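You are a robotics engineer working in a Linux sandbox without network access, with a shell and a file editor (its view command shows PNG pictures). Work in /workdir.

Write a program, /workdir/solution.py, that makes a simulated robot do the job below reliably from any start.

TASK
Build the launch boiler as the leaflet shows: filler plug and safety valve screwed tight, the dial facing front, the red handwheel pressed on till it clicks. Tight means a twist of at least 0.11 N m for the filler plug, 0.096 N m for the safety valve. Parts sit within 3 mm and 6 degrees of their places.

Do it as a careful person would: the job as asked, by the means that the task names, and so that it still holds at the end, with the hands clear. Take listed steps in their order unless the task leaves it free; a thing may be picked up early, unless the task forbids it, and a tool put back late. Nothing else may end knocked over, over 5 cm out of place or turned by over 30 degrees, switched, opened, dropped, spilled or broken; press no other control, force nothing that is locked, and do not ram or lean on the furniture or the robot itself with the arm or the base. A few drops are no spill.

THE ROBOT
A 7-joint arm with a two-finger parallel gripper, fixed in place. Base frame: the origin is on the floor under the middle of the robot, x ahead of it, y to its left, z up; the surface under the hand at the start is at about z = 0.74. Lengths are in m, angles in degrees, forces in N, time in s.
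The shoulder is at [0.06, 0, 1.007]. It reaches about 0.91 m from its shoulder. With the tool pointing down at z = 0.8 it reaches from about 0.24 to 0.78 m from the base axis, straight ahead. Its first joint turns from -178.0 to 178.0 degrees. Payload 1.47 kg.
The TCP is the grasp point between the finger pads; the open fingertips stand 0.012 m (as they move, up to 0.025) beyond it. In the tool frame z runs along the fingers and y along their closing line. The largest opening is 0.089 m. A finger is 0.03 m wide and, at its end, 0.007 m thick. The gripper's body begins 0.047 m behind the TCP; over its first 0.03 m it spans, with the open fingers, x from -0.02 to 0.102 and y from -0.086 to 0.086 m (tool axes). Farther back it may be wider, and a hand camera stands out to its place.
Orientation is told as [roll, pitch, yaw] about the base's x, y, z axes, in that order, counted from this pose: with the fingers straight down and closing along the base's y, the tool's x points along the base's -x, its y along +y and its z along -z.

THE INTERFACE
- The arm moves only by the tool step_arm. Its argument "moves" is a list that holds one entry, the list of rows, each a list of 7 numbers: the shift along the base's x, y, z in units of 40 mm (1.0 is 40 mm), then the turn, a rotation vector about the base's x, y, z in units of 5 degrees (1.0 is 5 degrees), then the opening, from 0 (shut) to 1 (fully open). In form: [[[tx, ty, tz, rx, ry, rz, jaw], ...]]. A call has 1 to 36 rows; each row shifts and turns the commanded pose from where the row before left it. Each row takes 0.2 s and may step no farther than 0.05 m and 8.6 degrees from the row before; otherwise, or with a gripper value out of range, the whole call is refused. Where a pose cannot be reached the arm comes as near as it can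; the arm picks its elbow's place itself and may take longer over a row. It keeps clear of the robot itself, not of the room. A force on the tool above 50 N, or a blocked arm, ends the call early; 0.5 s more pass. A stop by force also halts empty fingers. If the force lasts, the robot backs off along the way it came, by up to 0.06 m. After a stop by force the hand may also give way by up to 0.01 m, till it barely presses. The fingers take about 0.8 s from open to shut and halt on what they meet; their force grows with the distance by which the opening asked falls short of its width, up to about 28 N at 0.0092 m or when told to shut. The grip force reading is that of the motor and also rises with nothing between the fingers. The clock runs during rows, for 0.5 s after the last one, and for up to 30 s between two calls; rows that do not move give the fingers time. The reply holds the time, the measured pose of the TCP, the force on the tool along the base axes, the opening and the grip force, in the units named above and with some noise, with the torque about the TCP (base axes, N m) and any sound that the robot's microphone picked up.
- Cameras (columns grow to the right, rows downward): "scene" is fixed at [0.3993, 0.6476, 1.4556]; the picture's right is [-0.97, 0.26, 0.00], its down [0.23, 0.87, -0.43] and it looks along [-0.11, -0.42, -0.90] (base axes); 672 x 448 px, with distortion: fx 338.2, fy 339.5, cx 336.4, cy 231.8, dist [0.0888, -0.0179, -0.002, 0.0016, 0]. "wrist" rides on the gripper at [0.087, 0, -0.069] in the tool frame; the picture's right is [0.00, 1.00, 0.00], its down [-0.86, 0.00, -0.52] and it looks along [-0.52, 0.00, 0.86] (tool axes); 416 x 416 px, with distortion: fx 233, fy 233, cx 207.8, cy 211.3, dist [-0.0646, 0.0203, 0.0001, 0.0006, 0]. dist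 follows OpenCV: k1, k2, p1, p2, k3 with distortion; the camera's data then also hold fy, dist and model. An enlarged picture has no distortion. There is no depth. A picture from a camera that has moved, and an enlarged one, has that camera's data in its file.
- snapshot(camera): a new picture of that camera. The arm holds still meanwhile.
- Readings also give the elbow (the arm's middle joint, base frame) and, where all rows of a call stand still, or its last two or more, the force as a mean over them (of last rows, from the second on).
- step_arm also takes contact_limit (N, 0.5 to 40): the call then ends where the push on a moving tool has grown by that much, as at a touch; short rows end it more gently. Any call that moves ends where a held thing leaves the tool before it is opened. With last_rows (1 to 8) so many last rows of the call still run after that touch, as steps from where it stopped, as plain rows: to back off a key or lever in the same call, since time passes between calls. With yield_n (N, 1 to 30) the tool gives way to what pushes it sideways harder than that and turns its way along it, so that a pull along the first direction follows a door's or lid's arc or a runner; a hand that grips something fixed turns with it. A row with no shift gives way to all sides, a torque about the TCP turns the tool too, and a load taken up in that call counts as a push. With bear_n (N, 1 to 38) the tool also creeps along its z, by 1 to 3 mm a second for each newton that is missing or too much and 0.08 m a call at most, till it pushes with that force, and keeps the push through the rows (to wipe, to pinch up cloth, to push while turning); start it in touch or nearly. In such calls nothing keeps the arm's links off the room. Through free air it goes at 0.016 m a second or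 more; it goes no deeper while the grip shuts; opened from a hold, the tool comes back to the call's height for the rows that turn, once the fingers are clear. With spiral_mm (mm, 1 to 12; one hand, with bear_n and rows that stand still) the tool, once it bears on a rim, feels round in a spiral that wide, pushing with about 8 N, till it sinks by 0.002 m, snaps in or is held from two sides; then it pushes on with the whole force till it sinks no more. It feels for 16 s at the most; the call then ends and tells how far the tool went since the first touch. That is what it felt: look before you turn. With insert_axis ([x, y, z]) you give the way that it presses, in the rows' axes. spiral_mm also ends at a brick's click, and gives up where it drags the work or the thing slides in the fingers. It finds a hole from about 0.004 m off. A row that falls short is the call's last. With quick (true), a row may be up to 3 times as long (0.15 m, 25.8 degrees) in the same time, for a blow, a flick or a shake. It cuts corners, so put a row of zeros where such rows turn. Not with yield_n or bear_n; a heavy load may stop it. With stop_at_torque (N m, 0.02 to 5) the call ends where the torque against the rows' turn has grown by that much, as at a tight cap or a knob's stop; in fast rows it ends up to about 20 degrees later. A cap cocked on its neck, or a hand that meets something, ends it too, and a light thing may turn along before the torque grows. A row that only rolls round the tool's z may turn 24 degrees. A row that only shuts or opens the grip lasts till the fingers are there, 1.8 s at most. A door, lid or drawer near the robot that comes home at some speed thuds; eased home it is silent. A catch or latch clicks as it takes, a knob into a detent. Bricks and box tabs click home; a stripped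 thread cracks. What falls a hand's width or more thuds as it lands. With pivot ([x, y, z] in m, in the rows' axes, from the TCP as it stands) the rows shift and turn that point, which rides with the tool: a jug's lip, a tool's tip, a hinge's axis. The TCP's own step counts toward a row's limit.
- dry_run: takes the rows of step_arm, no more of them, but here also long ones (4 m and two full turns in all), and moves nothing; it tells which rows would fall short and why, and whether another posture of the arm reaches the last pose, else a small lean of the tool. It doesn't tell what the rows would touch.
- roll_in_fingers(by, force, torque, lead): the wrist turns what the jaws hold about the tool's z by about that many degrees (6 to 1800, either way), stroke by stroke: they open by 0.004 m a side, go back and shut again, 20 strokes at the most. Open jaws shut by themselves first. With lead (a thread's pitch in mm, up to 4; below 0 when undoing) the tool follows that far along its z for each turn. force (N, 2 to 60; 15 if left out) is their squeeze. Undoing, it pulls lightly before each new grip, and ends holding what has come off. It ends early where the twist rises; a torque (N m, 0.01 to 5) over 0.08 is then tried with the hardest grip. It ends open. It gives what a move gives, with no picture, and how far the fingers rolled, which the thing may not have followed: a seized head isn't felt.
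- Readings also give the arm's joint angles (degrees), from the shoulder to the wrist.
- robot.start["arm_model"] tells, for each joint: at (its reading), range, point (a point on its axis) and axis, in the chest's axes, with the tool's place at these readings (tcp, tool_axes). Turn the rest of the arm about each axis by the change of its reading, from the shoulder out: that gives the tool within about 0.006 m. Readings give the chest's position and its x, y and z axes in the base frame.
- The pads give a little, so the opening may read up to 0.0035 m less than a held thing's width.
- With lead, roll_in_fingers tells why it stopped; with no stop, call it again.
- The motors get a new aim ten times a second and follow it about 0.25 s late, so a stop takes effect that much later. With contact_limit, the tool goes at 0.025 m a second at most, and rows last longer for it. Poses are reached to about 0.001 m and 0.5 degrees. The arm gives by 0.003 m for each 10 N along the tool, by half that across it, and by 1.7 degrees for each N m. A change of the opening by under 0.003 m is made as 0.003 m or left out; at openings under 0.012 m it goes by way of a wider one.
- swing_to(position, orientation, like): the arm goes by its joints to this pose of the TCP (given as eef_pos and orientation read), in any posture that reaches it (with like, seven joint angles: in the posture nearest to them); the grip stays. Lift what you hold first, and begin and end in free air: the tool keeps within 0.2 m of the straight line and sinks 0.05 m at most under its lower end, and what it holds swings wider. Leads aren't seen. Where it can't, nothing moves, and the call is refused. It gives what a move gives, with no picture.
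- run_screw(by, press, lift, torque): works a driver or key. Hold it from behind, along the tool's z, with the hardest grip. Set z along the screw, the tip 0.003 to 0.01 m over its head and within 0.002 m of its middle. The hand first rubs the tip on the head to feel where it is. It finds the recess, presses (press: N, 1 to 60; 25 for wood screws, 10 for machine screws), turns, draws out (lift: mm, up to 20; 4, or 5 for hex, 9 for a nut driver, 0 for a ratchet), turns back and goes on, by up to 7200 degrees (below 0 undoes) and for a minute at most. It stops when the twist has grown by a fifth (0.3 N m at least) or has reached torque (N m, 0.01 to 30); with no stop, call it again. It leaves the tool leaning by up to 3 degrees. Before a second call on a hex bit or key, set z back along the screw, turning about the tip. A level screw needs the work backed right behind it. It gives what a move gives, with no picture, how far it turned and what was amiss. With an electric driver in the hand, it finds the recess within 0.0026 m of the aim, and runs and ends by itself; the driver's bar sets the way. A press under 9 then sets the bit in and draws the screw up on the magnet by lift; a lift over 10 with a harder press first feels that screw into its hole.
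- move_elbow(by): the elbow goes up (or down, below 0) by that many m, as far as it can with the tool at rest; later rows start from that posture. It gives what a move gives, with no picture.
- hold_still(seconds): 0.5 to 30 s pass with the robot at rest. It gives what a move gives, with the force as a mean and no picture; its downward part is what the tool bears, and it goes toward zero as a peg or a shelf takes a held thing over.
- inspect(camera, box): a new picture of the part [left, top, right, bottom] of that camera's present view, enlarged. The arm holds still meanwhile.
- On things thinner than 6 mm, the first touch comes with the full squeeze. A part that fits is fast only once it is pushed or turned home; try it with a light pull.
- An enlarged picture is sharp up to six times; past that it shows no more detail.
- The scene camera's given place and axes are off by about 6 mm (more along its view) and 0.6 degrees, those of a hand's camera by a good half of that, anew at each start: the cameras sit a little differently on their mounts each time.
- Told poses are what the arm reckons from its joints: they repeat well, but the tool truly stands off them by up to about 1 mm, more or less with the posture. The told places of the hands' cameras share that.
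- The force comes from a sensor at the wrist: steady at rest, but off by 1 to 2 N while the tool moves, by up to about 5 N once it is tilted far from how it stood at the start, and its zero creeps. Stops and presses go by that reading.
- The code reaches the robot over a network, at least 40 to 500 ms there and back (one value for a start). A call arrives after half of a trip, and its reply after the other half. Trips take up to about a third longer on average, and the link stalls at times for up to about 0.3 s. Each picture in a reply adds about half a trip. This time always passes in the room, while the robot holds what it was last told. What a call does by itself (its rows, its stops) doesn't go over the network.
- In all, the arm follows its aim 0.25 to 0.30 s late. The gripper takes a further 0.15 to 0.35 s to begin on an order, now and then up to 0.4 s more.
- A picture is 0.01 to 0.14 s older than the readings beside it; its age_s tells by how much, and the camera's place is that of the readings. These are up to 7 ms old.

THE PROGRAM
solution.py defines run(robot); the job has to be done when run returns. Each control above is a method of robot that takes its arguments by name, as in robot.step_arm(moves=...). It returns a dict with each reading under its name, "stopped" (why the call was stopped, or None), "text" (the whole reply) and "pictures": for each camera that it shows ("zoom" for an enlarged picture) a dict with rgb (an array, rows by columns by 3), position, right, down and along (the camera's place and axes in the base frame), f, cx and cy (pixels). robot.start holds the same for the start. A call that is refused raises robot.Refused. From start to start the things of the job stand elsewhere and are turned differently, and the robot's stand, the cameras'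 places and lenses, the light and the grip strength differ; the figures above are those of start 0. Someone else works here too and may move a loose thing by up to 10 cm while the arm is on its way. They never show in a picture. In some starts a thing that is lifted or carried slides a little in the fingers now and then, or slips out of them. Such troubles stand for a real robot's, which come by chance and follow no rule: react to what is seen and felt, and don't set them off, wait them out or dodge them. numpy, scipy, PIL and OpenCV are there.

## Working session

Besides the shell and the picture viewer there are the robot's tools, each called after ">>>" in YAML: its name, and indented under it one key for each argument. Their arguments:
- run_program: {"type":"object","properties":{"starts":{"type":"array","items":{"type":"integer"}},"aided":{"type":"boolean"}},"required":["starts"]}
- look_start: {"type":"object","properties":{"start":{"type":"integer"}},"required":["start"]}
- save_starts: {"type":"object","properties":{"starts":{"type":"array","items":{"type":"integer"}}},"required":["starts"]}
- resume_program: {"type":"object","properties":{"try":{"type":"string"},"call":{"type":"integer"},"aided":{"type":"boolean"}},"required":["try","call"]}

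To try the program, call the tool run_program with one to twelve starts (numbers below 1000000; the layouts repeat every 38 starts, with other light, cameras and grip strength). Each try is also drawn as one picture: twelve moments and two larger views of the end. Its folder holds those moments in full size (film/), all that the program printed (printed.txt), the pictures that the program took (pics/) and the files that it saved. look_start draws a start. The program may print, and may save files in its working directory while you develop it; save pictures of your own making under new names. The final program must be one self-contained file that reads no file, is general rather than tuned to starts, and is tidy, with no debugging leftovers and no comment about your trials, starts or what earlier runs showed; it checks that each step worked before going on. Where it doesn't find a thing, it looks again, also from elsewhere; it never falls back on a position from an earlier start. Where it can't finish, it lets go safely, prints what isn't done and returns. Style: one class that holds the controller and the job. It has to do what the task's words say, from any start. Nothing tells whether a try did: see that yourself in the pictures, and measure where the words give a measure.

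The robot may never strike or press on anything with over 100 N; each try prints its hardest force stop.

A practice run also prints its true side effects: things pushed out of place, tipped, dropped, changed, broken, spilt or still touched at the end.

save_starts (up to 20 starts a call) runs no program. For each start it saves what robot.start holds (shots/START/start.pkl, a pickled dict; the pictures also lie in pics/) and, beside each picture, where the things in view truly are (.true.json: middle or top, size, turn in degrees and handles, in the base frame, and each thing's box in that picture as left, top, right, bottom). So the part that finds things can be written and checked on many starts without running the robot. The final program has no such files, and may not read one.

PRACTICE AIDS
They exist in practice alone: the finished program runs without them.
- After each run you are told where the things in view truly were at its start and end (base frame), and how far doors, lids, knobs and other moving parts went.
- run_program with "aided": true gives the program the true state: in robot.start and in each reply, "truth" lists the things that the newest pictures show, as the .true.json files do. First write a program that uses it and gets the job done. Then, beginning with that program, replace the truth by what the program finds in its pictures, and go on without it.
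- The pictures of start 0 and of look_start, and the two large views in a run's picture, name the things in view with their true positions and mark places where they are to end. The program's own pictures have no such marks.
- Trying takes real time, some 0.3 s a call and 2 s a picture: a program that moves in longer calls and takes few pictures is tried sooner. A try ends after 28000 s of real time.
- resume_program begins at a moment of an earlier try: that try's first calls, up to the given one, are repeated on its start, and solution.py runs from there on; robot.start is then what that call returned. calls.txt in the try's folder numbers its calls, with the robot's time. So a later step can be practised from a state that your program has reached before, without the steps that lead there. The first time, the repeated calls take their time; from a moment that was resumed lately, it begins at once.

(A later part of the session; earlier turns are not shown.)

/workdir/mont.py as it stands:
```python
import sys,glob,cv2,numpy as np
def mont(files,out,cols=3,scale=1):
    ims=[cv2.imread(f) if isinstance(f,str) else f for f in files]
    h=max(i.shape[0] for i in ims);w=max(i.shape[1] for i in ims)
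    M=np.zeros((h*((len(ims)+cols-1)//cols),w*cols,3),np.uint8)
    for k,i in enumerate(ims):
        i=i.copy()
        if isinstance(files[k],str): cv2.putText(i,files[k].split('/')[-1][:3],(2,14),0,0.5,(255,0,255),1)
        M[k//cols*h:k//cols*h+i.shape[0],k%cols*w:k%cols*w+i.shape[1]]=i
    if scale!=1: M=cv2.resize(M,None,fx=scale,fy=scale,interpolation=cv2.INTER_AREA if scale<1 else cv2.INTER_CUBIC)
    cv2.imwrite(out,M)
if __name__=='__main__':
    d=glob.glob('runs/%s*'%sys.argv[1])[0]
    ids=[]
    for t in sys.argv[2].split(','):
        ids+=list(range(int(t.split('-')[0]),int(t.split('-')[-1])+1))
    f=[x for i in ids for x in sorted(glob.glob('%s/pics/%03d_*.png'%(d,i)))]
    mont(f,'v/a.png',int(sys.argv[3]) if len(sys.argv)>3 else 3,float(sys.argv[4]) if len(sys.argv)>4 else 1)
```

```bash
cd /workdir; cat src/35_finding.py src/37_search.py
```

```text
# ------------------------------------------------------------------ finding things

def top_view(view, frame, xs, ys, image, mask):
    """An image of the view laid onto the plane z = 0 of the frame, and where the mask leaves it in sight."""
    grid = np.stack([*np.meshgrid(xs, ys), np.zeros((len(ys), len(xs)))], -1)
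    pixels = project(view, moved(frame, grid))
    return sample(image, pixels), (moved(inverse(view.T) @ frame, grid)[..., 2] > 1) & (sample(mask, pixels) > 0.99)


def uncovered(view, solids, margin):
    """1 where the picture shows none of the (shape, pose) pairs; flat ground doesn't count."""
    mask = np.pad(view.rgb[1:-1, 1:-1].max(2) > 0, 1).astype(np.uint8)
    for shape, T in solids:
        for face in project(view, moved(T, shape.faces[~np.isin(shape.paints, ('wood', 'grey'))])):
            cv2.fillConvexPoly(mask, face.clip(-20000, 20000).astype(np.int32), 0)
    return cv2.erode(mask, np.ones((2 * margin + 1,) * 2, np.uint8)).astype(np.float32)


def open_pixels(view):
    """1 where the picture is not covered by the hand."""
    if view.open is None:
        view.open = uncovered(view, view.blockers[:1], 5)
    return view.open


def board_guess(view, near, span, yaws, step):
    """The pose near the given one at which the bright, warm board with the dark bedplate on it stands out best."""
    xs, ys = np.arange(-370, 455, step), np.arange(-245, 150, step)
    pattern = np.zeros((len(ys), len(xs)), np.float32)
    for shape, value in ((SHAPES['board'], 1), (SHAPES['bedplate'], -0.5)):
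        pattern[np.ix_((ys > shape.low[1]) & (ys < shape.high[1]), (xs > shape.low[0]) & (xs < shape.high[0]))] = value
    best = (-np.inf, None)
    for yaw in yaws:
        frame = near @ turn(Z, yaw)
        tones, seen = top_view(view, frame, *(np.arange(v[0] - span, v[-1] + span, step) for v in (xs, ys)),
                               view.tones, open_pixels(view))
        tones = tones - np.median(tones[seen], axis=0)
        wood = (np.tanh((tones[..., 1] - 0.05) / 0.1) + tones[..., 0]) * seen
        score = cv2.matchTemplate(wood.astype(np.float32), pattern - pattern.mean(), cv2.TM_CCORR)
        row, column = np.unravel_index(score.argmax(), score.shape)
        if score.max() > best[0]:
            best = (score.max(), frame @ shift(column * step - span, row * step - span))
    return best[1]


def leaflet_guess(views, board, wood):
    """The pose of the leaflet, which leans back behind the board: where its white rim borders on something else."""
    rim = [(x, 5) for x in np.linspace(-205, 205, 14)] + [(s * 205, z) for s in (1, -1) for z in np.linspace(20, 150, 6)]
    beyond = [(x, -7) for x in np.linspace(-205, 205, 14)] + [(s * 218, z) for s in (1, -1) for z in np.linspace(20, 150, 6)]
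    lean = turn(X, -30)
    spots = moved(lean, np.insert(np.array(rim + beyond), 1, 0, axis=1))
    places = moved(board, [(x, y, -BOARD_THICKNESS) for x in range(-300, 400, 8) for y in range(120, 380, 6)])
    papers = []
    for view in views:
        light, red, yellow = np.moveaxis(view.tones - wood, -1, 0)
        papers.append((expit((-0.1 - yellow) / 0.03) * expit((red + 0.29) / 0.03) * expit((light + 0.7) / 0.1) * open_pixels(view)))
    best = (-np.inf, None)
    for yaw in np.arange(-40, 41, 2.5):
        R = (board @ turn(Z, yaw))[:3, :3]
        score = 0
        for view, paper in zip(views, papers):
            values = sample(np.dstack([paper, open_pixels(view)]).astype(np.float32), project(view, places[:, None] + spots @ R.T))
            inside, outside = np.split(values, 2, axis=1)
            score = score + ((inside[..., 0] - outside[..., 0]) * inside[..., 1] * outside[..., 1]).sum(1)
        if score.max() > best[0]:
            best = (score.max(), pose(places[score.argmax()], R) @ lean)
    return best[1]


def sphere(count):
    k = np.arange(count) + 0.5
    z, a = 1 - 2 * k / count, k * np.pi * (3 - 5 ** 0.5)
    return np.c_[np.sqrt(1 - z * z) * np.cos(a), np.sqrt(1 - z * z) * np.sin(a), z]


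SIGHTS = sphere(300)
PAINTS = ('brass', 'copper', 'black', 'white', 'red', 'steel')


@lru_cache(None)
def attitudes(kind):
    """The turns in which a loose part is looked for."""
    if kind in ('burner', 'dial'):
        ups = [Z, Y, -Y, -Z] + [(turn(Z, a) @ turn(X, tilt))[:3, 2] for tilt in (14, 28) for a in range(0, 360, 60)]
        yaws = range(0, 180, 9) if kind == 'burner' else range(0, 360, 15)
        return np.array([(turn(Z, yaw) @ swing(up, Z))[:3, :3] for up in ups for yaw in yaws])
    level = [turn(Z, a)[:3, 0] for a in range(0, 360, 10)]
    return np.array([swing(Z, axis)[:3, :3] for axis in (Z, -Z, *level, *sphere(170))])


@lru_cache(None)
def template(kind, sight):
    """Edge points, their tangents, skin points and their paints, as a part shows them from one side."""
    shape = SHAPES[kind]
    eye = shape.middle + 400 * SIGHTS[sight]
    points, tangents = visible_edges(shape, eye)
    facing = np.flatnonzero(shape.skin_normals @ SIGHTS[sight] > 0.35)
    facing = facing[np.linspace(0, len(facing) - 1, 120).astype(int)]
    facing = facing[~hidden(shape, eye, shape.skin[facing])]
    facing = facing[np.linspace(0, len(facing) - 1, 30).astype(int)]
    some = np.linspace(0, len(points) - 1, 70).astype(int)
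    return (points[some] - shape.middle, tangents[some], shape.skin[facing] - shape.middle,
            np.array([PAINTS.index(paint) for paint in shape.skin_paints[facing]]))


def patch_about(view, centre, half=110, scale=0.8):
    """A cut-out that faces the centre: the strength of its edges in eight directions, and its paints."""
    sight = unit(view.T[:3, 3] - centre)
    right = unit(np.cross(sight, view.T[:3, 1]))
    axes = np.array([right, np.cross(right, sight)])
    steps = np.arange(-half, half + 1) * scale
    pixels = project(view, centre + np.stack(np.meshgrid(steps, steps), -1) @ axes)
    tones, seen = sample(view.tones, pixels), sample(open_pixels(view), pixels)
    gx, gy = (cv2.Sobel(tones, -1, *order, scale=0.25) for order in ((1, 0), (0, 1)))
    a, b = (gx * gx - gy * gy).sum(2), 2 * (gx * gy).sum(2)
    strength = np.hypot(a, b) ** 0.5
    merit = seen * strength ** 2 / (strength ** 2 + 0.1 ** 2) * (strength > 0.6 * cv2.dilate(strength, np.ones((3, 3))))
    normal = np.arctan2(b, a)
    edges = [merit * np.maximum(0, -np.cos(normal - k * np.pi / 4)) ** 2 for k in range(8)]
    return SimpleNamespace(sight=sight, axes=axes / scale, half=half, scale=scale, edges=np.array(edges, np.float32),
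                           paints=sample(view.paints, pixels).transpose(2, 0, 1) * seen)


def search(kind, centre, lifts, patches, count=3):
    """The best few poses of a part near the centre, with its lowest point at one of the given heights."""
    shape, turns = SHAPES[kind], attitudes(kind)
    step = max(1.6, shape.reach / 11)
    grid = np.arange(-6, 7) * step
    shifts = np.array([(x, y, z - centre[2]) for x in grid for y in grid for z in lifts if np.hypot(x, y) < 6.3 * step])
    stand = -((shape.cloud[::3] - shape.middle) @ turns[:, 2].T).min(0)
    total = 0
    for patch in patches:
        size, blur = 2 * patch.half + 1, 2 * round(0.4 * step / patch.scale) + 1
        maps = np.array([cv2.blur(cv2.dilate(e, np.ones((blur, blur))), (blur, blur)) for e in patch.edges] + list(patch.paints))
        seen = [template(kind, sight) for sight in ((patch.sight @ turns) @ SIGHTS.T).argmax(1)]
        points, tangents, skin, paints = (np.array(one) for one in zip(*seen))
        flat = np.einsum('ij,njk->nki', patch.axes, turns)
        along = tangents @ flat
        layers = np.c_[np.rint(np.arctan2(along[..., 1], along[..., 0]) * 8 / np.pi).astype(int) % 8, 8 + paints]
        pixels = np.concatenate([points, skin], 1) @ flat + stand[:, None, None] * patch.axes[:, 2] + patch.half
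        index = layers * size * size + np.rint(pixels).astype(int) @ (1, size)
        offsets = np.rint(shifts @ patch.axes.T).astype(int) @ (1, size)
        values = (maps * 255).astype(np.uint8).take(index.astype(np.int32)[:, :, None] + offsets.astype(np.int32), mode='clip')
        total = total + values[:, :70].mean(1, dtype=np.float32) + 0.5 * values[:, 70:].mean(1, dtype=np.float32)
    found, best = [], total.max(1)
    for _ in range(count):
        n = best.argmax()
        middle = centre + shifts[total[n].argmax()] + Z * stand[n]
        found.append((best[n] / 255 / len(patches), pose(middle, turns[n]) @ pose(-shape.middle)))
        alike = turns[:, :, 2] @ turns[n][:, 2] > 0.88
        if kind in ('burner', 'dial'):
            alike &= turns[:, :, 0] @ turns[n][:, 0] > 0.88
        best[alike] = 0
    return found


def wood_tone(views, board):
    """The board's colour, against which all other colours are judged."""
    spots = moved(board, [(x, y, 0) for x in range(-320, 410, 8) for y in range(-195, 105, 8)])
    tones = np.vstack([sample(view.tones, project(view, spots[in_sight(view, spots)])[None])[0] for view in views])
    return np.median(tones[tones[:, 0] > np.median(tones[:, 0]) - 0.15], axis=0)


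def paint_maps(tones, wood):
    """How much each pixel looks like each of the PAINTS."""
    light, red, yellow = np.moveaxis(tones - wood, -1, 0)
    not_green, scarlet = expit((red + 0.32) / 0.03), expit((red - 2 * yellow - 0.8) / 0.1)
    return np.dstack([expit((yellow - 0.15) / 0.04) * expit((yellow + 0.15 - red) / 0.05),
                      expit((red - 0.25) / 0.05) * expit((red - yellow - 0.08) / 0.05) * (1 - scarlet),
                      expit((-0.68 - light) / 0.08) * expit((0.02 - yellow) / 0.04) * not_green,
                      expit((-0.13 - yellow) / 0.035) * expit((light + 0.12) / 0.08) * not_green,
                      scarlet, np.full_like(light, 0.6)]).astype(np.float32)


def blobs(views, frame, xs, ys, known):
    """For each paint the places, best first, at which the views agree on a patch of it that is no known thing."""
    masks = [uncovered(view, known, 3) * open_pixels(view) for view in views]
    best, level = np.zeros((2, len(ys), len(xs), len(PAINTS)))
    for height in (-5, 7, 19):
        total, count = 0, 0
        for view, mask in zip(views, masks):
            shares, seen = top_view(view, frame @ shift(z=height), xs, ys, view.paints, mask)
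            eye = moved(inverse(frame), view.T[:3, 3])
            weight = (seen * view.f ** 2 / ((xs - eye[0]) ** 2 + (ys[:, None] - eye[1]) ** 2 + eye[2] ** 2))[..., None]
            total, count = total + weight * np.log(shares + 0.08), count + weight
        fused = np.exp((total + 0.3 * np.log(0.08)) / (count + 0.3)) - 0.08
        peak = cv2.GaussianBlur(fused, (0, 0), 3.5 / (xs[1] - xs[0])) - 0.8 * cv2.GaussianBlur(fused, (0, 0), 22 / (xs[1] - xs[0]))
        level[peak > best], best = height, np.maximum(best, peak)
    tops = (best > 0.03) & (best >= cv2.dilate(best, np.ones((9, 9))))
    places = {}
    for k, paint in enumerate(PAINTS):
        rows, columns = np.nonzero(tops[..., k])
        places[paint] = moved(frame, np.c_[xs[columns], ys[rows], level[rows, columns, k]])[np.argsort(-best[rows, columns, k])]
    return places


def paint_match(shape, T, view):
    """How well the model's paints agree with the picture, and how much of them lies just outside its outline."""
    eye = moved(inverse(T), view.T[:3, 3])
    front = np.flatnonzero(np.einsum('ij,ij->i', shape.normals, shape.faces[:, 0] - eye) < 0)
    front = front[np.argsort(-np.linalg.norm(shape.faces[front].mean(1) - eye, axis=1))]
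    scale = np.linalg.norm(eye - shape.middle) / view.f / 0.5
    corners = project(view, moved(T, shape.faces[front])) * scale
    low = corners.min((0, 1)) - 12
    labels = np.full(np.ceil(corners.max((0, 1)) + 12 - low).astype(int)[::-1], 255, np.uint8)
    for face, paint in zip(np.rint(corners - low).astype(np.int32), shape.paints[front]):
        cv2.fillConvexPoly(labels, face, PAINTS.index(paint))
    pixels = (np.stack(np.meshgrid(*map(np.arange, labels.shape[::-1])), -1) + low) / scale
    paints, seen = sample(view.paints, pixels), sample(open_pixels(view), pixels) > 0.9
    away = cv2.distanceTransform((labels == 255).astype(np.uint8), cv2.DIST_L2, 3)
    inside, round_it = seen & (away == 0), seen & (away > 3) & (away < 9)
    if inside.sum() < 30 or round_it.sum() < 30:
        return None
    return paints[inside, labels[inside]].mean(), paints[round_it, np.bincount(labels[inside]).argmax()].mean()


def rate(shape, T, views):
    """How well a pose explains the views: the share of edges found, the evidence they give, and the paints."""
    support, count = edge_support(shape, T, views)
    matches = [m for m in (paint_match(shape, T, view) for view in views) if m is not None]
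    inside, outside = np.mean(matches, axis=0) if matches else (0, 0)
    return SimpleNamespace(T=T, support=support, evidence=(support - 0.3) * count / len(views), inside=inside, outside=outside)
```

```bash
cd /workdir; cat src/50_control.py dev/*.py; cat dv.py t5.py
```

```text
# ------------------------------------------------------------------ the job

class Setback(Exception):
    """A step did not work out; the message says why."""


class BoilerBuilder:
    """Drives the arm and builds the boiler."""

    def __init__(self, robot):
        self.robot = robot
        self.arm = arm_model(robot.start)
        self.note(robot.start)
        self.opening = OPEN
        self.lens = np.eye(4)
        self.mounts = [inverse(self.tool) @ make_view(robot.start['pictures']['wrist'], self.lens).told]
        self.mount = self.mounts[0]
        self.table = 740.0
        self.things = {}
        self.held = None
        self.clutter = np.zeros((0, 3))

    # -------------------------------------------------------------- moving

    def note(self, reply):
        self.reply = reply
        self.tool = pose(np.array(reply['eef_pos']) * 1000,
                         Rotation.from_euler('xyz', reply['orientation'], degrees=True).as_matrix()) @ TOOL_DOWN
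        self.joints = np.array(reply['joint angles'], float)
        self.width = reply['width'] * 1000
        self.force = np.array(reply['wrist_force'], float)
        return reply

    def rows_to(self, poses, start):
        rows = []
        for T in poses:
            rows.append([*((T[:3, 3] - start[:3, 3]) / 40).tolist(),
                         *(rotation_vector(T[:3, :3] @ start[:3, :3].T) / 5).tolist(), float(self.opening / OPEN)])
            start = T
        return rows

    def follow(self, poses, step=40.0, rest=1, **options):
        """Moves the tool through the poses; gives the reason if it was stopped on the way."""
        way = [self.tool]
        for T in poses:
            way += between(way[-1], T, step, 8.0)
        rows = self.rows_to(way[1:] + way[-1:] * rest, self.tool)
        for first in range(0, len(rows), 36):
            stopped = self.note(self.robot.step_arm(moves=[rows[first:first + 36]], **options))['stopped']
            if stopped:
                return stopped
        return None

    def off_by(self, tool):
        away = inverse(tool) @ self.tool
        return max(np.linalg.norm(away[:3, 3]), np.linalg.norm(rotation_vector(away)))

    def settle_at(self, tool, within=0.6):
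        """Steps to a pose close by until the readings agree with it."""
        for _ in range(3):
            if self.off_by(tool) <= within or self.follow([tool], step=10):
                break

    def set_opening(self, opening):
        self.opening = float(np.clip(opening, 0, OPEN))
        self.follow([self.tool], rest=2)

    def obstacles(self, *without):
        """Points on everything that stands on the table."""
        return np.vstack([self.clutter] + [moved(thing.T, thing.shape.cloud) for thing in self.things.values()
                                           if thing.T is not None and thing is not self.held
                                           and not any(thing is other for other in without)])

    def ground_gap(self, points):
        """The least height of the points over the board or the table."""
        level = np.full(len(points), self.table)
        if 'board' in self.things:
            board = self.things['board']
            p = moved(inverse(board.T), points)[:, :2]
            level[((p > board.shape.low[:2] - 1) & (p < board.shape.high[:2] + 1)).all(1)] += BOARD_THICKNESS
        return (points[:, 2] - level).min()

    def room_at(self, tool, width, cloud):
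        """The hand's clearance at a pose."""
        return min(hand_gap(tool, width, cloud), self.ground_gap(moved(tool, hand_corners(width))))

    def is_free(self, way, cloud, margin=8.0):
        """Whether hand, load and forearm keep clear along a way of (tool pose, joints)."""
        for tool, joints in way:
            if self.room_at(tool, self.opening, cloud) < margin:
                return False
            if self.held is not None:
                T, shape = tool @ self.held.grip, self.held.shape
                p = moved(inverse(T), cloud)
                if (np.maximum(shape.low - p, p - shape.high).max(1) < margin).any() \
                        or self.ground_gap(moved(T, shape.cloud)) < margin:
                    return False
            if joints is not None and not self.forearm_is_clear(joints, cloud):
                return False
        return True

    def forearm_is_clear(self, joints, cloud):
        points = forward(self.arm, joints)[1]
        links = np.vstack([np.linspace(points[3], points[5], 8), points[6:]])
        high = cloud[cloud[:, 2] > links[:, 2].min() - 85]
        return links[:, 2].min() > self.table + 95 and not (np.linalg.norm(high[:, None] - links, axis=2) < 85).any()

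    def raised(self, tool, height, seed):
        """A reachable pose over the given one, drawn toward the robot if need be, and its joints."""
        inward = unit((self.arm.points[0] - tool[:3, 3]) * (1, 1, 0))
        for pull in (0, 20, 45, 80, 120):
            T = pose(Z * max(0, height - tool[2, 3]) + inward * pull) @ tool
            joints = joints_for(self.arm, T, seed)
            if joints is not None:
                return T, joints
        return None

    def route(self, goal):
        """A clear way to the goal: up as far as is needed, across as the joints turn, and down."""
        end = joints_for(self.arm, goal)
        if end is None:
            return None
        cloud = self.obstacles()
        for height in self.table + np.array([0, 90, 130, 170, 210, 250, 290, 340]):
            first, last = self.raised(self.tool, height, self.joints), self.raised(goal, height, end)
            if first is None or last is None:
                continue
            count = int(max(np.linalg.norm(last[0][:3, 3] - first[0][:3, 3]) / 15, abs(last[1] - first[1]).max() / 4)) + 1
            across = [(forward(self.arm, q)[0], q) for q in np.linspace(first[1], last[1], count + 1)[1:]]
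            if self.is_free(across[1:-1], cloud) and self.is_free(
                    [(T, None) for T in between(self.tool, first[0])[1:] + between(last[0], goal)[:-1]], cloud, 1.0):
                return [first[0]] + [T for T, _ in across[1:-1:2]] + [last[0], goal]
        return None

    def travel(self, goal, speed=40.0):
        """Takes the tool through free air to the goal."""
        for attempt in range(3):
            way = self.route(goal)
            stopped = self.follow(way, step=speed) if way else 'no clear way'
            if not stopped and self.off_by(goal) < 4:
                return
            print('travel:', stopped, np.round(self.joints), np.round(joints_for(self.arm, goal) if way else 0))  # DEV
            if attempt < 2:
                self.reset_posture(goal)
        raise Setback(f'the arm did not get there ({stopped})')

    def reset_posture(self, goal):
        """Rises, and swings by the joints to an elbow-up posture high over the goal."""
        first = self.raised(self.tool, self.table + 320, self.joints)
        if first is not None:
            self.follow([self.tool @ shift(z=-min(30.0, max(0.0, first[0][2, 3] - self.tool[2, 3]))), first[0]])
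        last = self.raised(goal, self.table + 340, None)
        if last is not None and self.tool[2, 3] > self.table + 220:
            T, joints = last
            orientation = Rotation.from_matrix((T @ TOOL_DOWN)[:3, :3]).as_euler('xyz', degrees=True)
            try:
                self.note(self.robot.swing_to(position=(T[:3, 3] / 1000).tolist(), orientation=orientation.tolist(),
                                              like=joints.tolist()))
            except self.robot.Refused:
                pass

    # -------------------------------------------------------------- looking

    def look(self, points=None, detail=None):
        """A picture from the hand's camera, enlarged about the points; in several parts if `detail` (mm a pixel) needs it."""
        wrist = self.robot.start['pictures']['wrist']
        size = np.array(wrist['rgb'].shape[1::-1])
        low, high, side = np.zeros(2), size, size.min()
        if points is not None:
            p = moved(inverse(self.tool @ self.mount @ self.lens), points)
            rays = p[:, :2] / np.maximum(p[:, 2:], 1.0)
            square = np.minimum((rays ** 2).sum(1, keepdims=True), 2.0)
            pixels = rays * (1 + wrist['dist'][0] * square + wrist['dist'][1] * square ** 2) * wrist['f'] + (wrist['cx'], wrist['cy'])
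            low, high = (pixels.min(0) - 4).clip(0, size), (pixels.max(0) + 4).clip(0, size)
            side = np.clip(min(max(high - low), detail * side * wrist['f'] / p[:, 2].mean() if detail else side), 70, side)
        counts = np.maximum(1, np.ceil((high - low - 0.15 * side) / (side - 6))).astype(int)
        us, vs = (np.clip((low[k] + high[k] - side) / 2 + (np.arange(n) - (n - 1) / 2) * (side - 6), 0, size[k] - side)
                  for k, n in enumerate(counts))
        picture = stitched([self.robot.inspect(camera='wrist', box=[int(u), int(v), int(u) + int(side), int(v) + int(side)])
                            ['pictures']['zoom'] for v in vs for u in us])
        view = make_view(picture, self.lens)
        if len(self.mounts) < 30:
            self.mounts.append(inverse(self.tool) @ view.told)
            self.mount = pose(np.median([T[:3, 3] for T in self.mounts], axis=0),
                              Rotation.from_matrix([T[:3, :3] for T in self.mounts]).mean().as_matrix())
        view.tool, view.width = view.told @ inverse(self.mount), self.width
        view.blockers = [(hand_model(round(self.width, 1)), view.tool)]
        self.keep(view, picture)  # DEV
        return view

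    def viewpoint(self, target, azimuth, elevation, distance, above):
        """The tool pose from which the camera sees the target along the azimuth, so far above its picture's middle."""
        slope = angle_between(self.mount[:3, 2], Z)
        R = turn(Z, azimuth) @ turn(Y, elevation - 90 + slope - above) @ TOOL_DOWN
        ray = (turn(Z, azimuth) @ turn(Y, elevation))[:3, 0]
        return pose(np.asarray(target) - ray * distance - R[:3, :3] @ self.mount[:3, 3]) @ R

    def go_to_viewpoint(self, target, azimuth, elevation, distance, above=6.0):
        """Goes to the clear and comfortable viewpoint that comes nearest to the one asked for."""
        cloud, choices = self.obstacles(), []
        for swerve in (0, 20, -20, 45, -45, 75, -75):
            for flatter in (0, 10, 20, -10):
                for farther in (0, 50):
                    tool = self.viewpoint(target, azimuth + swerve, elevation - flatter, distance + farther, above)
                    choices.append((abs(swerve) / 30 + abs(flatter) / 12 + farther / 50, tool))
        best = (np.inf, None)
        for cost, tool in sorted(choices, key=lambda choice: choice[0]):
            if cost < best[0]:
                joints = joints_for(self.arm, tool)
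                if cost + awkwardness(joints) < best[0] and self.is_free([(tool, joints)], cloud, 14):
                    best = (cost + awkwardness(joints), tool)
        if best[1] is None:
            raise Setback('no place to look from')
        self.travel(best[1])

    def add(self, name, kind, T):
        self.things[name] = SimpleNamespace(name=name, kind=kind, shape=SHAPES[kind], T=T, built=False, grip=None)
        return self.things[name]

    def board_views(self):
        """Pictures that may show the board: the fixed camera's, then the hand's from one place after another."""
        size = self.robot.start['pictures']['scene']['rgb'].shape[1::-1]
        yield make_view(self.robot.inspect(camera='scene', box=[0, 0, *size])['pictures']['zoom'], np.eye(4))
        for azimuth in (30, 0, 60, -30):
            tool = self.viewpoint(moved(turn(Z, azimuth), (480, 0, self.table)), azimuth + 90, 70, 520, 5)
            self.reset_posture(tool)
            self.travel(tool)
            yield self.look()

    def find_bedplate(self):
        """Finds the board roughly, then the bedplate on it and how the camera sits on the hand."""
        for view in self.board_views():
            middle = onto_level(view, view.centre, self.table + BOARD_THICKNESS)
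            board = board_guess(view, pose(middle), 420, range(0, 360, 3), 6.0)
            self.add('board', 'board', board)
            self.add('bedplate', 'bedplate', board @ shift(z=BOARD_THICKNESS))
            self.clutter = moved(board, UNSEEN)
            try:
                if self.calibrate():
                    return
            except Setback:
                pass
        raise Setback('the bedplate was not found')

    def calibrate(self):
        """Fits the camera's seat to views of the fingers and from all round the bedplate; tells whether they agree."""
        bedplate = self.things['bedplate']
        T, views, fingers = bedplate.T, [], []
        for azimuth, elevation in ((180, 80), (180, 48), (-90, 86), (0, 48), (0, 88), (-90, 64)):
            self.go_to_viewpoint(moved(T, (30, -5, 0)), heading(T[:3, 0]) + azimuth, elevation, 270 if views else 350)
            views.append(self.look(moved(T, bedplate.shape.cloud * (1.1 if views else 1.4))))
            if len(views) == 1:
                T = board_guess(views[0], T, 50, range(-5, 6), 2.0)
            views.append(self.look(moved(T, [(x, y, 5) for x in (-80, 80) for y in (-45, 45)])))
        for opening in (30, OPEN):
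            self.set_opening(opening)
            shape = hand_model(round(self.width, 1), 3)
            view = self.look(moved(self.tool, shape.cloud), 0.25)
            view.blockers = []
            fingers.append([shape, view.tool, [view], (1e-3,) * 6])
        every, tries = views + [finger[2][0] for finger in fingers], []
        for depth in range(-12, 13, 3):
            lens = fit_lens(fingers, every, shift(z=depth), (8, 4, 2.5, 1.5, 1, 0.7))
            tries.append((sum(edge_support(*finger[:3])[0] for finger in fingers), lens))
        things = [[bedplate.shape, T, views, (8, 8, 0.01, 0.01, 0.01, 3)]] + fingers
        lens = fit_lens(things, every, max(tries, key=lambda one: one[0])[1], (7, 5, 3))
        things[0][3] = (8, 8, 8, 0.01, 0.01, 3)
        lens = fit_lens(things, every, lens, (2.5, 1.5, 1, 0.7, 0.5))
        T = things[0][1]
        support = [edge_support(*thing[:3])[0] for thing in things]
        print('lens', lens[:3, 3].round(1), rotation_vector(lens).round(2), T[:3, 3].round(1), np.round(support, 2))  # DEV
        if support[0] < 0.5 or min(support) < 0.35:
            return False
        self.lens, self.table = lens, T[2, 3] - 2 * BOARD_THICKNESS
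        bedplate.T, self.things['board'].T = T, T @ shift(z=-BOARD_THICKNESS)
        return True

    def sweep(self):
        """Fine pictures of the board and the table round it, each spot from two or more sides, and wide ones."""
        board = self.things['board'].T
        views, wide_views = [], []
        for xs, azimuth in (((-270, 30, 330), 180), ((330, 30, -270), 0)):
            for x in xs:
                self.go_to_viewpoint(moved(board, (x, -30, 0)), heading(board[:3, 0]) + azimuth, 66, 430, 8)
< truncated lines 285-381 >
...obot):
    a=A(robot)
    T=robot.start['truth']
    b=[x for x in T if x['name']=='copper boiler barrel'][0]
    B=rz(b['yaw']); O=np.array([b['centre'][0],b['centre'][1],0.752])
    W=lambda x,y,z=0: O+B@np.array([x,y,z])/1e3
    Y=b['yaw']
    def view(P,az,el,dist,targets):
        p,R=a.campose(P,Y+az,el,dist)
        try:
            a.go(np.r_[a.p[:2],max(a.p[2],1.0)])
            a.swing(np.r_[p[:2],max(p[2],1.0)],R)
        except robot.Refused as e:
            print('refused',e); return
        r=a.go(p,R); print(np.round(p,4),r['eef_pos'],r['orientation'],r['joint angles'])
        for t,sz in targets: a.zoom(t,sz)
    view(W(0,400,130),90,30,0.36,[(W(0,400,130),0.5)]+[(W(x,400+z*0.3,130+z),0.15) for z in (50,-50) for x in (-120,0,120)])
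    view(W(0,160,0),90,90,0.25,[(W(0,160,0),0.3),(W(-60,160,0),0.1),(W(20,160,0),0.1),(W(100,160,0),0.1)])
    view(W(0,160,0),90,45,0.25,[(W(0,160,0),0.3),(W(-60,160,0),0.1),(W(20,160,0),0.1),(W(100,160,0),0.1)])
    view(W(0,0,50),90,90,0.25,[(W(0,0,50),0.26),(W(-70,0,60),0.1),(W(0,0,60),0.1),(W(70,0,60),0.1)])
    view(W(0,0,50),-90,40,0.25,[(W(0,0,50),0.26),(W(-70,0,50),0.1),(W(0,0,50),0.1),(W(70,0,50),0.1)])
def run(robot):
    a=A(robot)
    T=robot.start['truth']
    b=[x for x in T if x['name']=='copper boiler barrel'][0]
    B=rz(b['yaw']); O=np.array([b['centre'][0],b['centre'][1],0.752])
    W=lambda x,y,z=0: O+B@np.array([x,y,z])/1e3
    Y=b['yaw']; seen={}; log=[]
    def note(r):
        for x in r.get('truth',[]): seen[x['name'],tuple(x['centre'])]=x
    note(robot.start)
    def C(n,k=0): return np.array([x for (m,_),x in seen.items() if m==n][k]['centre'])
    def view(P,az,el,dist,targets):
        p,R=a.campose(P,Y+az,el,dist)
        r=a.travel(p,R,0.95); r=a.go(p,R)
        print(np.round(p,4),r['eef_pos'],r['orientation'],r['joint angles'])
        r=robot.inspect(camera='wrist',box=[0,0,416,416]); note(r); log.append(('full',a.last,r['pictures']['zoom']))
        for t,sz in targets:
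            log.append((t if isinstance(t,str) else 'pt',a.last,a.zoom(C(t) if isinstance(t,str) else t,sz))); note(a.zr)
    R_=['brass steam dome','pressure dial','copper funnel top','black separator top','copper exhaust bend','filler plug','safety valve','red handwheel']
    view(W(240,80,0),-90,80,0.26,[(W(190,50),0.09),(W(320,120),0.1)])
    print(sorted(set(k[0] for k in seen)))
    R_=[n for n in R_ if any(k[0]==n for k in seen)]
    TG=[(n,0.065) for n in R_]+[('black funnel',0.1)]
    view(W(240,80,0),-90,85,0.26,TG)
    view(W(240,80,10),100,35,0.27,TG)
    view(W(240,80,10),0,35,0.27,TG)
    TL=[('spirit burner',0.1),('black boiler saddle',0.1),('pierced side shield',0.12),('ceramic wick',0.04),('oil separator',0.09)]
    view(W(-250,100,0),-90,85,0.28,TL)
    view(W(-250,100,10),100,40,0.3,TL)
    view(W(-250,100,10),180,35,0.3,TL)
    TB=[(W(0,143,15),0.3),(W(-70,143,15),0.11),(W(20,143,15),0.11),(W(100,143,15),0.1)]
    view(W(0,143,10),-90,85,0.25,TB)
    view(W(0,143,10),180,50,0.25,TB)
    view(W(0,143,10),0,50,0.25,TB)
    TB=[(W(0,0,45),0.26),(W(-70,0,45),0.11),(W(0,0,45),0.11),(W(70,0,45),0.11)]
    view(W(0,0,45),-90,85,0.25,TB)
    view(W(0,0,45),100,40,0.25,TB)
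    view(W(0,0,45),180,45,0.27,TB)
    pickle.dump((log,list(seen.values())),open('log.pkl','wb'))
    for x in seen.values():
        if x['name'] not in [t['name'] for t in T]: print(x)
def run(robot):
    a=A(robot); t0=time.time()
    T=robot.start['truth']
    b=[x for x in T if x['name']=='copper boiler barrel'][0]
    B=rz(b['yaw']); O=np.array([b['centre'][0],b['centre'][1],0.752])
    W=lambda x,y,z=0: O+B@np.array([x,y,z])/1e3
    Y=b['yaw']; log=[]
    def step(rows,**k):
        p=a.p; r=a.take(robot.step_arm(moves=[[list(map(float,x)) for x in rows]],**k))
        print('d',np.round((a.p-p)*1e3,1),r['orientation'],r['wrist_force'],r['width'],r['grasp_force'],r['time'],r['stopped']); return r
    R=rz(Y)@R0
    a.travel(W(-160,40,60),R,0.95); print(a.p,W(-160,40,60))
    for d in ([0,0,0],[0,0,0],[.3,0,0],[.3,0,0],[.3,0,0],[-.3,0,0],[-.3,0,0],[0,1,0],[0,-1,0],[0,0,0]):
        step([list(np.array(d)/40)+[0,0,0,1]])
    step([[0,0,0,0,0,0,1]]*4)
    sc=robot.start['pictures']['scene']
    def scene(P,h):
        x=np.array([sc['right'],sc['down'],sc['along']])@(P-sc['position']); u=x[:2]/x[2]*sc['f']+[sc['cx'],sc['cy']]
        h=h/x[2]*sc['f']
        log.append(('scene',a.last,robot.inspect(camera='scene',box=[int(u[0]-1.5*h),int(u[1]-h),int(u[0]+1.5*h),int(u[1]+h)])['pictures']['zoom']))
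    for j in (1,0.75,0.5,0.3,0.15,0):
        a.go(W(-160,40,35),R,jaw=j); step([[0,0,0,0,0,0,j]]*3)
        log.append(('fing',a.last,robot.inspect(camera='wrist',box=[0,0,416,416])['pictures']['zoom']))
        r=step([[0,0,-0.05,0,0,0,j]]*16,contact_limit=3); print('TIP',j,r['width'],round((a.p[2]-0.752)*1e3,1))
        step([[0,0,0,0,0,0,j]]*2)
    print(r['text'])
    for j,yaw in ((1,0),(0.3,0),(0.3,-90),(0.3,-180)):
        a.jaw=j; a.travel(W(-100,100,130),rz(Y+yaw)@rx(0)@R0,0.9); scene(a.p+[0,0,0.07],0.13)
    pickle.dump(log,open('log.pkl','wb')); print(time.time()-t0)
def run(robot):
    a=A(robot)
    T=robot.start['truth']
    b=[x for x in T if x['name']=='copper boiler barrel'][0]
    B=rz(b['yaw']); O=np.array([b['centre'][0],b['centre'][1],0.752])
    W=lambda x,y,z=0: O+B@np.array([x,y,z])/1e3
    Y=b['yaw']; log=[]; K=Kin(robot.start)
    def view(name,P,az,el,dist,sz):
        p,R=a.campose(P,az,el,dist,up=8)
        q,e=K.ik(p,R)
        if e>1e-3 or abs(q[6])>168: print('skip',name,az,el); return
        r=a.travel(p,R,0.93); r=a.go(a.p,a.R)
        log.append((name,a.last,a.zoom(P,sz)))
    tg=[(x['name'],np.array(x['centre']),max(x['size'])*1.35+0.012) for x in T if x['tilt']>5]
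    if abs(O[0]-0.442)<0.002: tg=[('valve',np.array([0.611,0.185,0.76]),0.06),('wheel',np.array([0.754,0.122,0.757]),0.05),('dome',np.array([0.851,0.097,0.754]),0.065)]
    for n,P,sz in tg:
        az=np.degrees(np.arctan2(P[1],P[0]))
        for d,el in ((60,85),(25,45),(-70,50),(100,50)):
            if abs(d)>60 and np.hypot(*P[:2])>0.77: d*=0.6
            view(n,P,az+d,el,0.19,sz)
    for az,el in ((-90,60),(180,60),(0,60),(70,60)): view('bed',W(-44,146,12),Y+az,el,0.2,0.16)
    a.travel(W(-150,60,110),rz(Y)@R0,0.93)
    for j in (1,0.6,0.2):
        a.go(a.p,jaw=j); a.take(robot.step_arm(moves=[[[0,0,0,0,0,0,j]]*3]))
        for sg in (-1,1): log.append(('fing',a.last,a.zoom(a.p+a.R@[0,sg*a.last['width']/2,0],0.06)))
    pickle.dump((log,T),open('log.pkl','wb'))
    def keep(self, view, picture):
        if not hasattr(self, 'kept'): self.kept = []
        self.kept.append(dict(picture={k: v for k, v in picture.items()}, tool=view.tool, width=view.width, tag=getattr(self, 'tag', ''), lens=self.lens, mount=self.mount))

    def dump(self, **more):
        import pickle
        pickle.dump(dict(kept=self.kept, lens=self.lens, mount=self.mount, table=self.table, things={n: t.T for n, t in self.things.items()}, start={k: v for k, v in self.robot.start.items() if k != 'pictures'}, **more), open('log.pkl', 'wb'))



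def run(robot):
    b = BoilerBuilder(robot)
    try:
        b.tag = 'cal'; b.find_bedplate()
        b.tag = 'sweep'; b.sweep()
    finally:
        b.dump()
import glob,pickle,json,sys,time
for _f in sorted(glob.glob('/workdir/src/[1-4]*.py')): exec(compile(open(_f).read(),_f,'exec'))
from mont import mont
np.set_printoptions(precision=2,suppress=True,linewidth=170)
def overlay(view,items,scale=1,crop=None,col=(0,255,0)):
    im=view.rgb[...,::-1].clip(0,255).astype(np.uint8); o=np.zeros(2)
    if crop is not None:
        c=project(view,crop[0]); h=crop[1]*view.f/np.linalg.norm(crop[0]-view.T[:3,3]); scale=crop[2]/(2*h); o=c-h
        im=cv2.warpAffine(im,np.array([[scale,0,-o[0]*scale],[0,scale,-o[1]*scale]]),(crop[2],crop[2]),flags=cv2.INTER_CUBIC)
    else: im=cv2.warpAffine(im,np.array([[scale,0,0],[0,scale,0.]]),(int(im.shape[1]*scale),int(im.shape[0]*scale)),flags=cv2.INTER_CUBIC)
    for shape,T in items:
        p,t=edges_in_view(shape,T,view)
        for u in (project(view,moved(T,p))-o)*scale: cv2.circle(im,(int(u[0]*8),int(u[1]*8)),7,col,-1,cv2.LINE_AA,3)
    return im
def ortho(view,T,xr,yr,res,grid=5):
    "picture of plane z=0 of frame T with a mm grid"
    xs=np.arange(xr[0],xr[1],1/res); ys=np.arange(yr[1],yr[0],-1/res)
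    P=np.stack([*np.meshgrid(xs,ys),np.zeros((len(ys),len(xs)))],-1)
    u=project(view,moved(T,P)).astype(np.float32)
    im=cv2.remap(view.rgb,u[...,0],u[...,1],cv2.INTER_CUBIC)[...,::-1].clip(0,255).astype(np.uint8).copy()
    for x in range(int(np.ceil(xr[0]/grid))*grid,int(xr[1]),grid):
        c=int(round((x-xr[0])*res))
        if x%(2*grid)==0: cv2.putText(im,str(x),(c-8,10),0,0.33,(255,255,0),1)
        for y in range(int(np.ceil(yr[0]/grid))*grid,int(yr[1]),grid):
            r=int(round((yr[1]-y)*res)); im[max(r-1,0):r+1,max(c-1,0):c+1]=(255,255,0) if (x%(2*grid)==0 and y%(2*grid)==0) else (255,0,255)
            if y%(2*grid)==0 and c<grid*res+1: cv2.putText(im,str(y),(0,r+3),0,0.33,(255,255,0),1)
    return im
def show(T): return np.r_[T[:3,3],Rotation.from_matrix(T[:3,:3]).as_euler('xyz',degrees=True)]
def all_edges(shape,eye):
    global hidden
    h=hidden; hidden=lambda s,e,p,slack=0: np.zeros(len(p),bool)
    try: r=visible_edges(shape,eye,10**6)
    finally: hidden=h
    return r
def fitdims(build,par,inst,reaches=(2,1.5,1,0.7,0.5,0.4,0.4),sig=1.5):
    "inst: [T,views,give]"
    keys=list(par); x0=np.array([par[k] for k in keys],float); x=x0.copy(); n=len(keys)
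    mk=lambda x: build(SimpleNamespace(**dict(zip(keys,x))))
    for reach in reaches:
        sh=mk(x); per=[mk(x+0.003*np.eye(n)[i]) for i in range(n)]
        H=np.zeros((n+6*len(inst),)*2); g=np.zeros(len(H)); H[:n,:n]=np.eye(n)/sig**2; g[:n]=(x0-x)/sig**2
        for k,it in enumerate(inst):
            it[0]=fit(sh,it[0],it[1],(reach,),it[2]); T=it[0]
            cols=np.r_[0:n,n+6*k:n+6*k+6]; H[cols[n:],cols[n:]]+=1/np.r_[it[2][:3],np.radians(it[2][3:])]**2
            for v in it[1]:
                eye=moved(inverse(T),v.T[:3,3]); p,t=all_edges(sh,eye)
                ok=~hidden(sh,eye,p)&in_sight(v,moved(T,p))&(np.linalg.norm(np.cross(t,unit(p-eye)),axis=1)>0.25)
                if ok.sum()<6: continue
                m=match_edges(v,T,p[ok],t[ok],reach); J=np.zeros((ok.sum(),n))
                for i in range(n):
                    q=all_edges(per[i],eye)[0]; e=0.003
                    if len(q)!=len(p): q=all_edges(mk(x-0.003*np.eye(n)[i]),eye)[0]; e=-0.003
                    if len(q)==len(p): J[:,i]=((q-p)[ok]/e*m.by_thing[:,:3]).sum(1)
                J=np.c_[J,m.by_thing]; w=robust(m,reach)/(0.4+m.pixel_size)**2
                H[np.ix_(cols,cols)]+=(J.T*w)@J; g[cols]+=(J.T*w)@m.gaps
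        d=np.linalg.solve(H,g); x+=d[:n]
        for k,it in enumerate(inst): it[0]=nudged(it[0],d[n+6*k:n+6*k+6])
    sd=np.sqrt(np.diag(np.linalg.inv(H)))[:n]
    print(' '.join('%s=%.1f%s'%(k,v,'?' if s>0.4 else '') for k,v,s in zip(keys,x,sd)),'| sup',[round(float(edge_support(mk(x),it[0],it[1])[0]),2) for it in inst])
    return mk(x)
def multistart(shape,c,views,tilt,n=24,give=(8,8,8,20,20,20)):
    best=[]
    for a in np.arange(n)*360/n:
        T=pose(c)@turn(Z,a)@turn(Y,tilt)@pose(-shape.middle)
        T=fit(shape,T,views,(5,4,3,2,1.2,0.7),give); best.append((edge_support(shape,T,views)[0],a,T))
    return max(best,key=lambda b:b[0])[2]
def load(run,lens=None):
    d=pickle.load(open(glob.glob('/workdir/runs/%s/log.pkl'%run)[0],'rb'))
    vs=[]
    for k in d['kept']:
        v=make_view(k['picture'],d['lens'] if lens is None else lens); v.tool=k['tool']; v.width=k['width']; v.tag=k['tag']
        v.blockers=[(hand_model(round(v.width,1)),v.tool)]; vs.append(v)
    return d,vs
KIND={'ceramic wick':'wick','spirit burner':'burner','brass steam dome':'dome','pressure dial':'dial','black funnel':'funnel','copper funnel top':'funnel top','oil separator':'separator','black separator top':'separator top','filler plug':'plug','black boiler saddle':'saddle','pierced side shield':'shield','copper boiler barrel':'barrel','copper exhaust bend':'bend'}
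def truth(s):
    from tab import T
    return [(KIND[x['name']],np.array(x['centre'])*1000,x['tilt'],x['yaw']) for x in T[s%38]]
def best_views(views,c,n=3):
    ok=[v for v in views if in_sight(v,c+np.array([(0,0,0),(20,20,10),(-20,20,10),(20,-20,10),(-20,-20,10.)])).all()]
    return sorted(ok,key=lambda v:np.linalg.norm(v.T[:3,3]-c)/v.f)[:n]
RACKED={'saddle 1':('saddle',shift(-158,40)),'saddle 2':('saddle',shift(-216.5,40)),'shield 1':('shield',shift(-243.2,-51.5)),'shield 2':('shield',shift(-243.2,-103)),'barrel':('barrel',shift(31,-146,33.2)),'bend':('bend',shift(297.3,-167,2))}
def survey(s,steady=True):
    d,vs=load('01[3-9]_start%d'%s); vs=[v for v in vs if v.tag=='sweep']; B=d['things']['board']; wide=vs[1::2]; vs=vs[::2]
    wood=wood_tone(vs,B)
    for v in vs+wide: v.paints=paint_maps(v.tones,wood)
    if steady:
        for v in vs: fit_lens([[SHAPES['board'],B,[v],(1e-3,)*6],[SHAPES['bedplate'],d['things']['bedplate'],[v],(1e-3,)*6]],[v],d['lens'],(4,2.5,1.5,1),(0.7,0.15))
    return d,B,vs,wide
from dv import *
LOOSE={'burner':'brass','separator':'brass','dome':'brass','dial':'brass','plug':'brass','valve':'brass','funnel':'black','separator top':'black','funnel top':'copper','wheel':'red','wick':'white'}
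res={}
ims=[]
for s in [int(a) for a in sys.argv[1:]]:
    t=time.time()
    d,B,vs,wide=survey(s)
    L=leaflet_guess(wide,B,wood_tone(vs,B)); L=fit(SHAPES['leaflet'],L,wide,(8,5,3,2),(8,5,5,1,.3,2))
    known=[(SHAPES[k],B@T) for k,T in RACKED.values()]+[(SHAPES['bedplate'],d['things']['bedplate']),(SHAPES['leaflet'],L)]
    for v in vs: v.blockers+=known[:5]+known[-1:]
    xs,ys=np.arange(-440,500,2.0),np.arange(-242,215,2.0)
    pl=blobs(vs,B,xs,ys,known); t1=time.time()-t
    tr=truth(s); H=[]
    for paint,n in (('brass',20),('black',6),('copper',5),('red',2),('white',8)):
        for rank,c in enumerate(pl[paint][:n]):
            V=best_views(vs,c)
            if len(V)<2: continue
            P=[patch_about(v,c) for v in V]
            for kind in LOOSE:
                if LOOSE[kind]!=paint: continue
                for sc,T in search(kind,c,d['table']+np.array([0,4,8,12]),P): H.append((kind,sc,T,V,rank))
    t2=time.time()-t; R=[]
    for kind in LOOSE:
        for _,sc,T,V,rank in sorted([h for h in H if h[0]==kind],key=lambda h:-h[1])[:14]:
            sh=SHAPES[kind]; T=fit(sh,T,V,(3,2,1.2,.7),(5,5,4,12,12,12)); r=rate(sh,T,V); r.kind=kind; r.coarse=sc; r.rank=rank
            r.err=min([(np.linalg.norm(moved(T,sh.middle)-c),angle_between(T[:3,2],Z)-tilt) for k,c,tilt,_ in tr if k==kind] or [(-1,0)])
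            R.append(r)
    res[s]=dict(R=R,L=L,B=B)
    print(s,'leaflet',show(inverse(B)@L),'%.2f'%edge_support(SHAPES['leaflet'],L,wide)[0],'t %.0f %.0f %.0f'%(t1,t2,time.time()-t))
    pickle.dump(res[s],open('det_%d.pkl'%s,'wb'))
```

```bash
cd /workdir; tail -n 12 src/50_control.py; cat mont.py tab.py t6.py t7.py; ls runs
```

```text
        return True

    def sweep(self):
        """Fine pictures of the board and the table round it, each spot from two or more sides, and wide ones."""
        board = self.things['board'].T
        views, wide_views = [], []
        for xs, azimuth in (((-270, 30, 330), 180), ((330, 30, -270), 0)):
            for x in xs:
                self.go_to_viewpoint(moved(board, (x, -30, 0)), heading(board[:3, 0]) + azimuth, 66, 430, 8)
                views.append(self.look(moved(board, [(x + dx, y, 0) for dx in (-175, 175) for y in (-245, 195)]), 0.62))
                wide_views.append(self.look())
        return views, wide_views
import sys,glob,cv2,numpy as np
def mont(files,out,cols=3,scale=1):
    ims=[cv2.imread(f) if isinstance(f,str) else f for f in files]
    h=max(i.shape[0] for i in ims);w=max(i.shape[1] for i in ims)
    M=np.zeros((h*((len(ims)+cols-1)//cols),w*cols,3),np.uint8)
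    for k,i in enumerate(ims):
        i=i.copy()
        if isinstance(files[k],str): cv2.putText(i,files[k].split('/')[-1][:3],(2,14),0,0.5,(255,0,255),1)
        M[k//cols*h:k//cols*h+i.shape[0],k%cols*w:k%cols*w+i.shape[1]]=i
    if scale!=1: M=cv2.resize(M,None,fx=scale,fy=scale,interpolation=cv2.INTER_AREA if scale<1 else cv2.INTER_CUBIC)
    cv2.imwrite(out,M)
if __name__=='__main__':
    d=glob.glob('runs/%s*'%sys.argv[1])[0]
    ids=[]
    for t in sys.argv[2].split(','):
        ids+=list(range(int(t.split('-')[0]),int(t.split('-')[-1])+1))
    f=[x for i in ids for x in sorted(glob.glob('%s/pics/%03d_*.png'%(d,i)))]
    mont(f,'v/a.png',int(sys.argv[3]) if len(sys.argv)>3 else 3,float(sys.argv[4]) if len(sys.argv)>4 else 1)
import json,numpy as np,pickle,collections
T={}
for s in range(40):
    th={}
    for c in ['scene','wrist']:
        for x in json.load(open('shots/%d/pics/000_%s.true.json'%(s,c)))['things']:
            th[(x['name'],tuple(x['centre']))]=x
    T[s]=list(th.values())
if __name__=='__main__':
    names=collections.Counter(x['name'] for s in T for x in T[s])
    print(names)
    print(set(k for s in T for x in T[s] for k in x))
    for s in T:
        d=pickle.load(open('shots/%d/start.pkl'%s,'rb'))
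        b=[x for x in T[s] if x['name']=='copper boiler barrel']
        print(s,len(T[s]),d['eef_pos'],np.round(d['pictures']['scene']['position'],2),b and (b[0]['centre'],b[0]['yaw']),[(x['name'].split()[-1],x['tilt']) for x in T[s] if x['tilt']>2])
from dv import *
S=(0,2,3,4,5,7,10,17,20,27,32,35)
def q(r): return r.evidence*(r.inside-r.outside+0.1)
for kind in sys.argv[1:]:
    print(kind)
    for s in S:
        R=[r for r in pickle.load(open('det_%d.pkl'%s,'rb'))['R'] if r.kind==kind]; R.sort(key=lambda r:-q(r))
        f=lambda r:'s%.2f ev%3.0f i%.2f o%.2f c%.2f r%2d e%3.0f/%4.0f'%(r.support,r.evidence,r.inside,r.outside,r.coarse,r.rank,*r.err)
        far=[r for r in R if np.linalg.norm(moved(r.T,SHAPES[kind].middle)-moved(R[0].T,SHAPES[kind].middle))>20]
        near=[r for r in R[1:] if not any(r is x for x in far) and angle_between(r.T[:3,2],R[0].T[:3,2])>20]
        print('%2d'%s,f(R[0]),'|',f(near[0]) if near else '','|',' ; '.join(f(r) for r in far[:1]))
from dv import *
def q(r): return r.evidence*(r.inside-r.outside+0.1)
ims=[[],[]]
for s in (0,2,3,4,5,7,10,17,20,27,32,35):
    d,B,vs,wide=survey(s)
    for k,kind in enumerate(('valve','wheel')):
        R=[r for r in pickle.load(open('det_%d.pkl'%s,'rb'))['R'] if r.kind==kind]; r=max(R,key=q); c=moved(r.T,SHAPES[kind].middle)
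        v=best_views(vs,c)[0]; ims[k].append(overlay(v,[(SHAPES[kind],r.T)],crop=(c,36,220)))
mont(ims[0]+ims[1],'v/a.png',6)
002_start1
004_start4
005_start19
006_start23
007_start23
008_start4
009_start31
009_start32
009_start4
010_start33
010_start39
011_start31
011_start5
012_start2
012_start31
012_start5
012_start7
013_start0
013_start10
013_start17
013_start2
013_start20
013_start27
013_start3
013_start32
013_start35
013_start4
013_start5
013_start7
```

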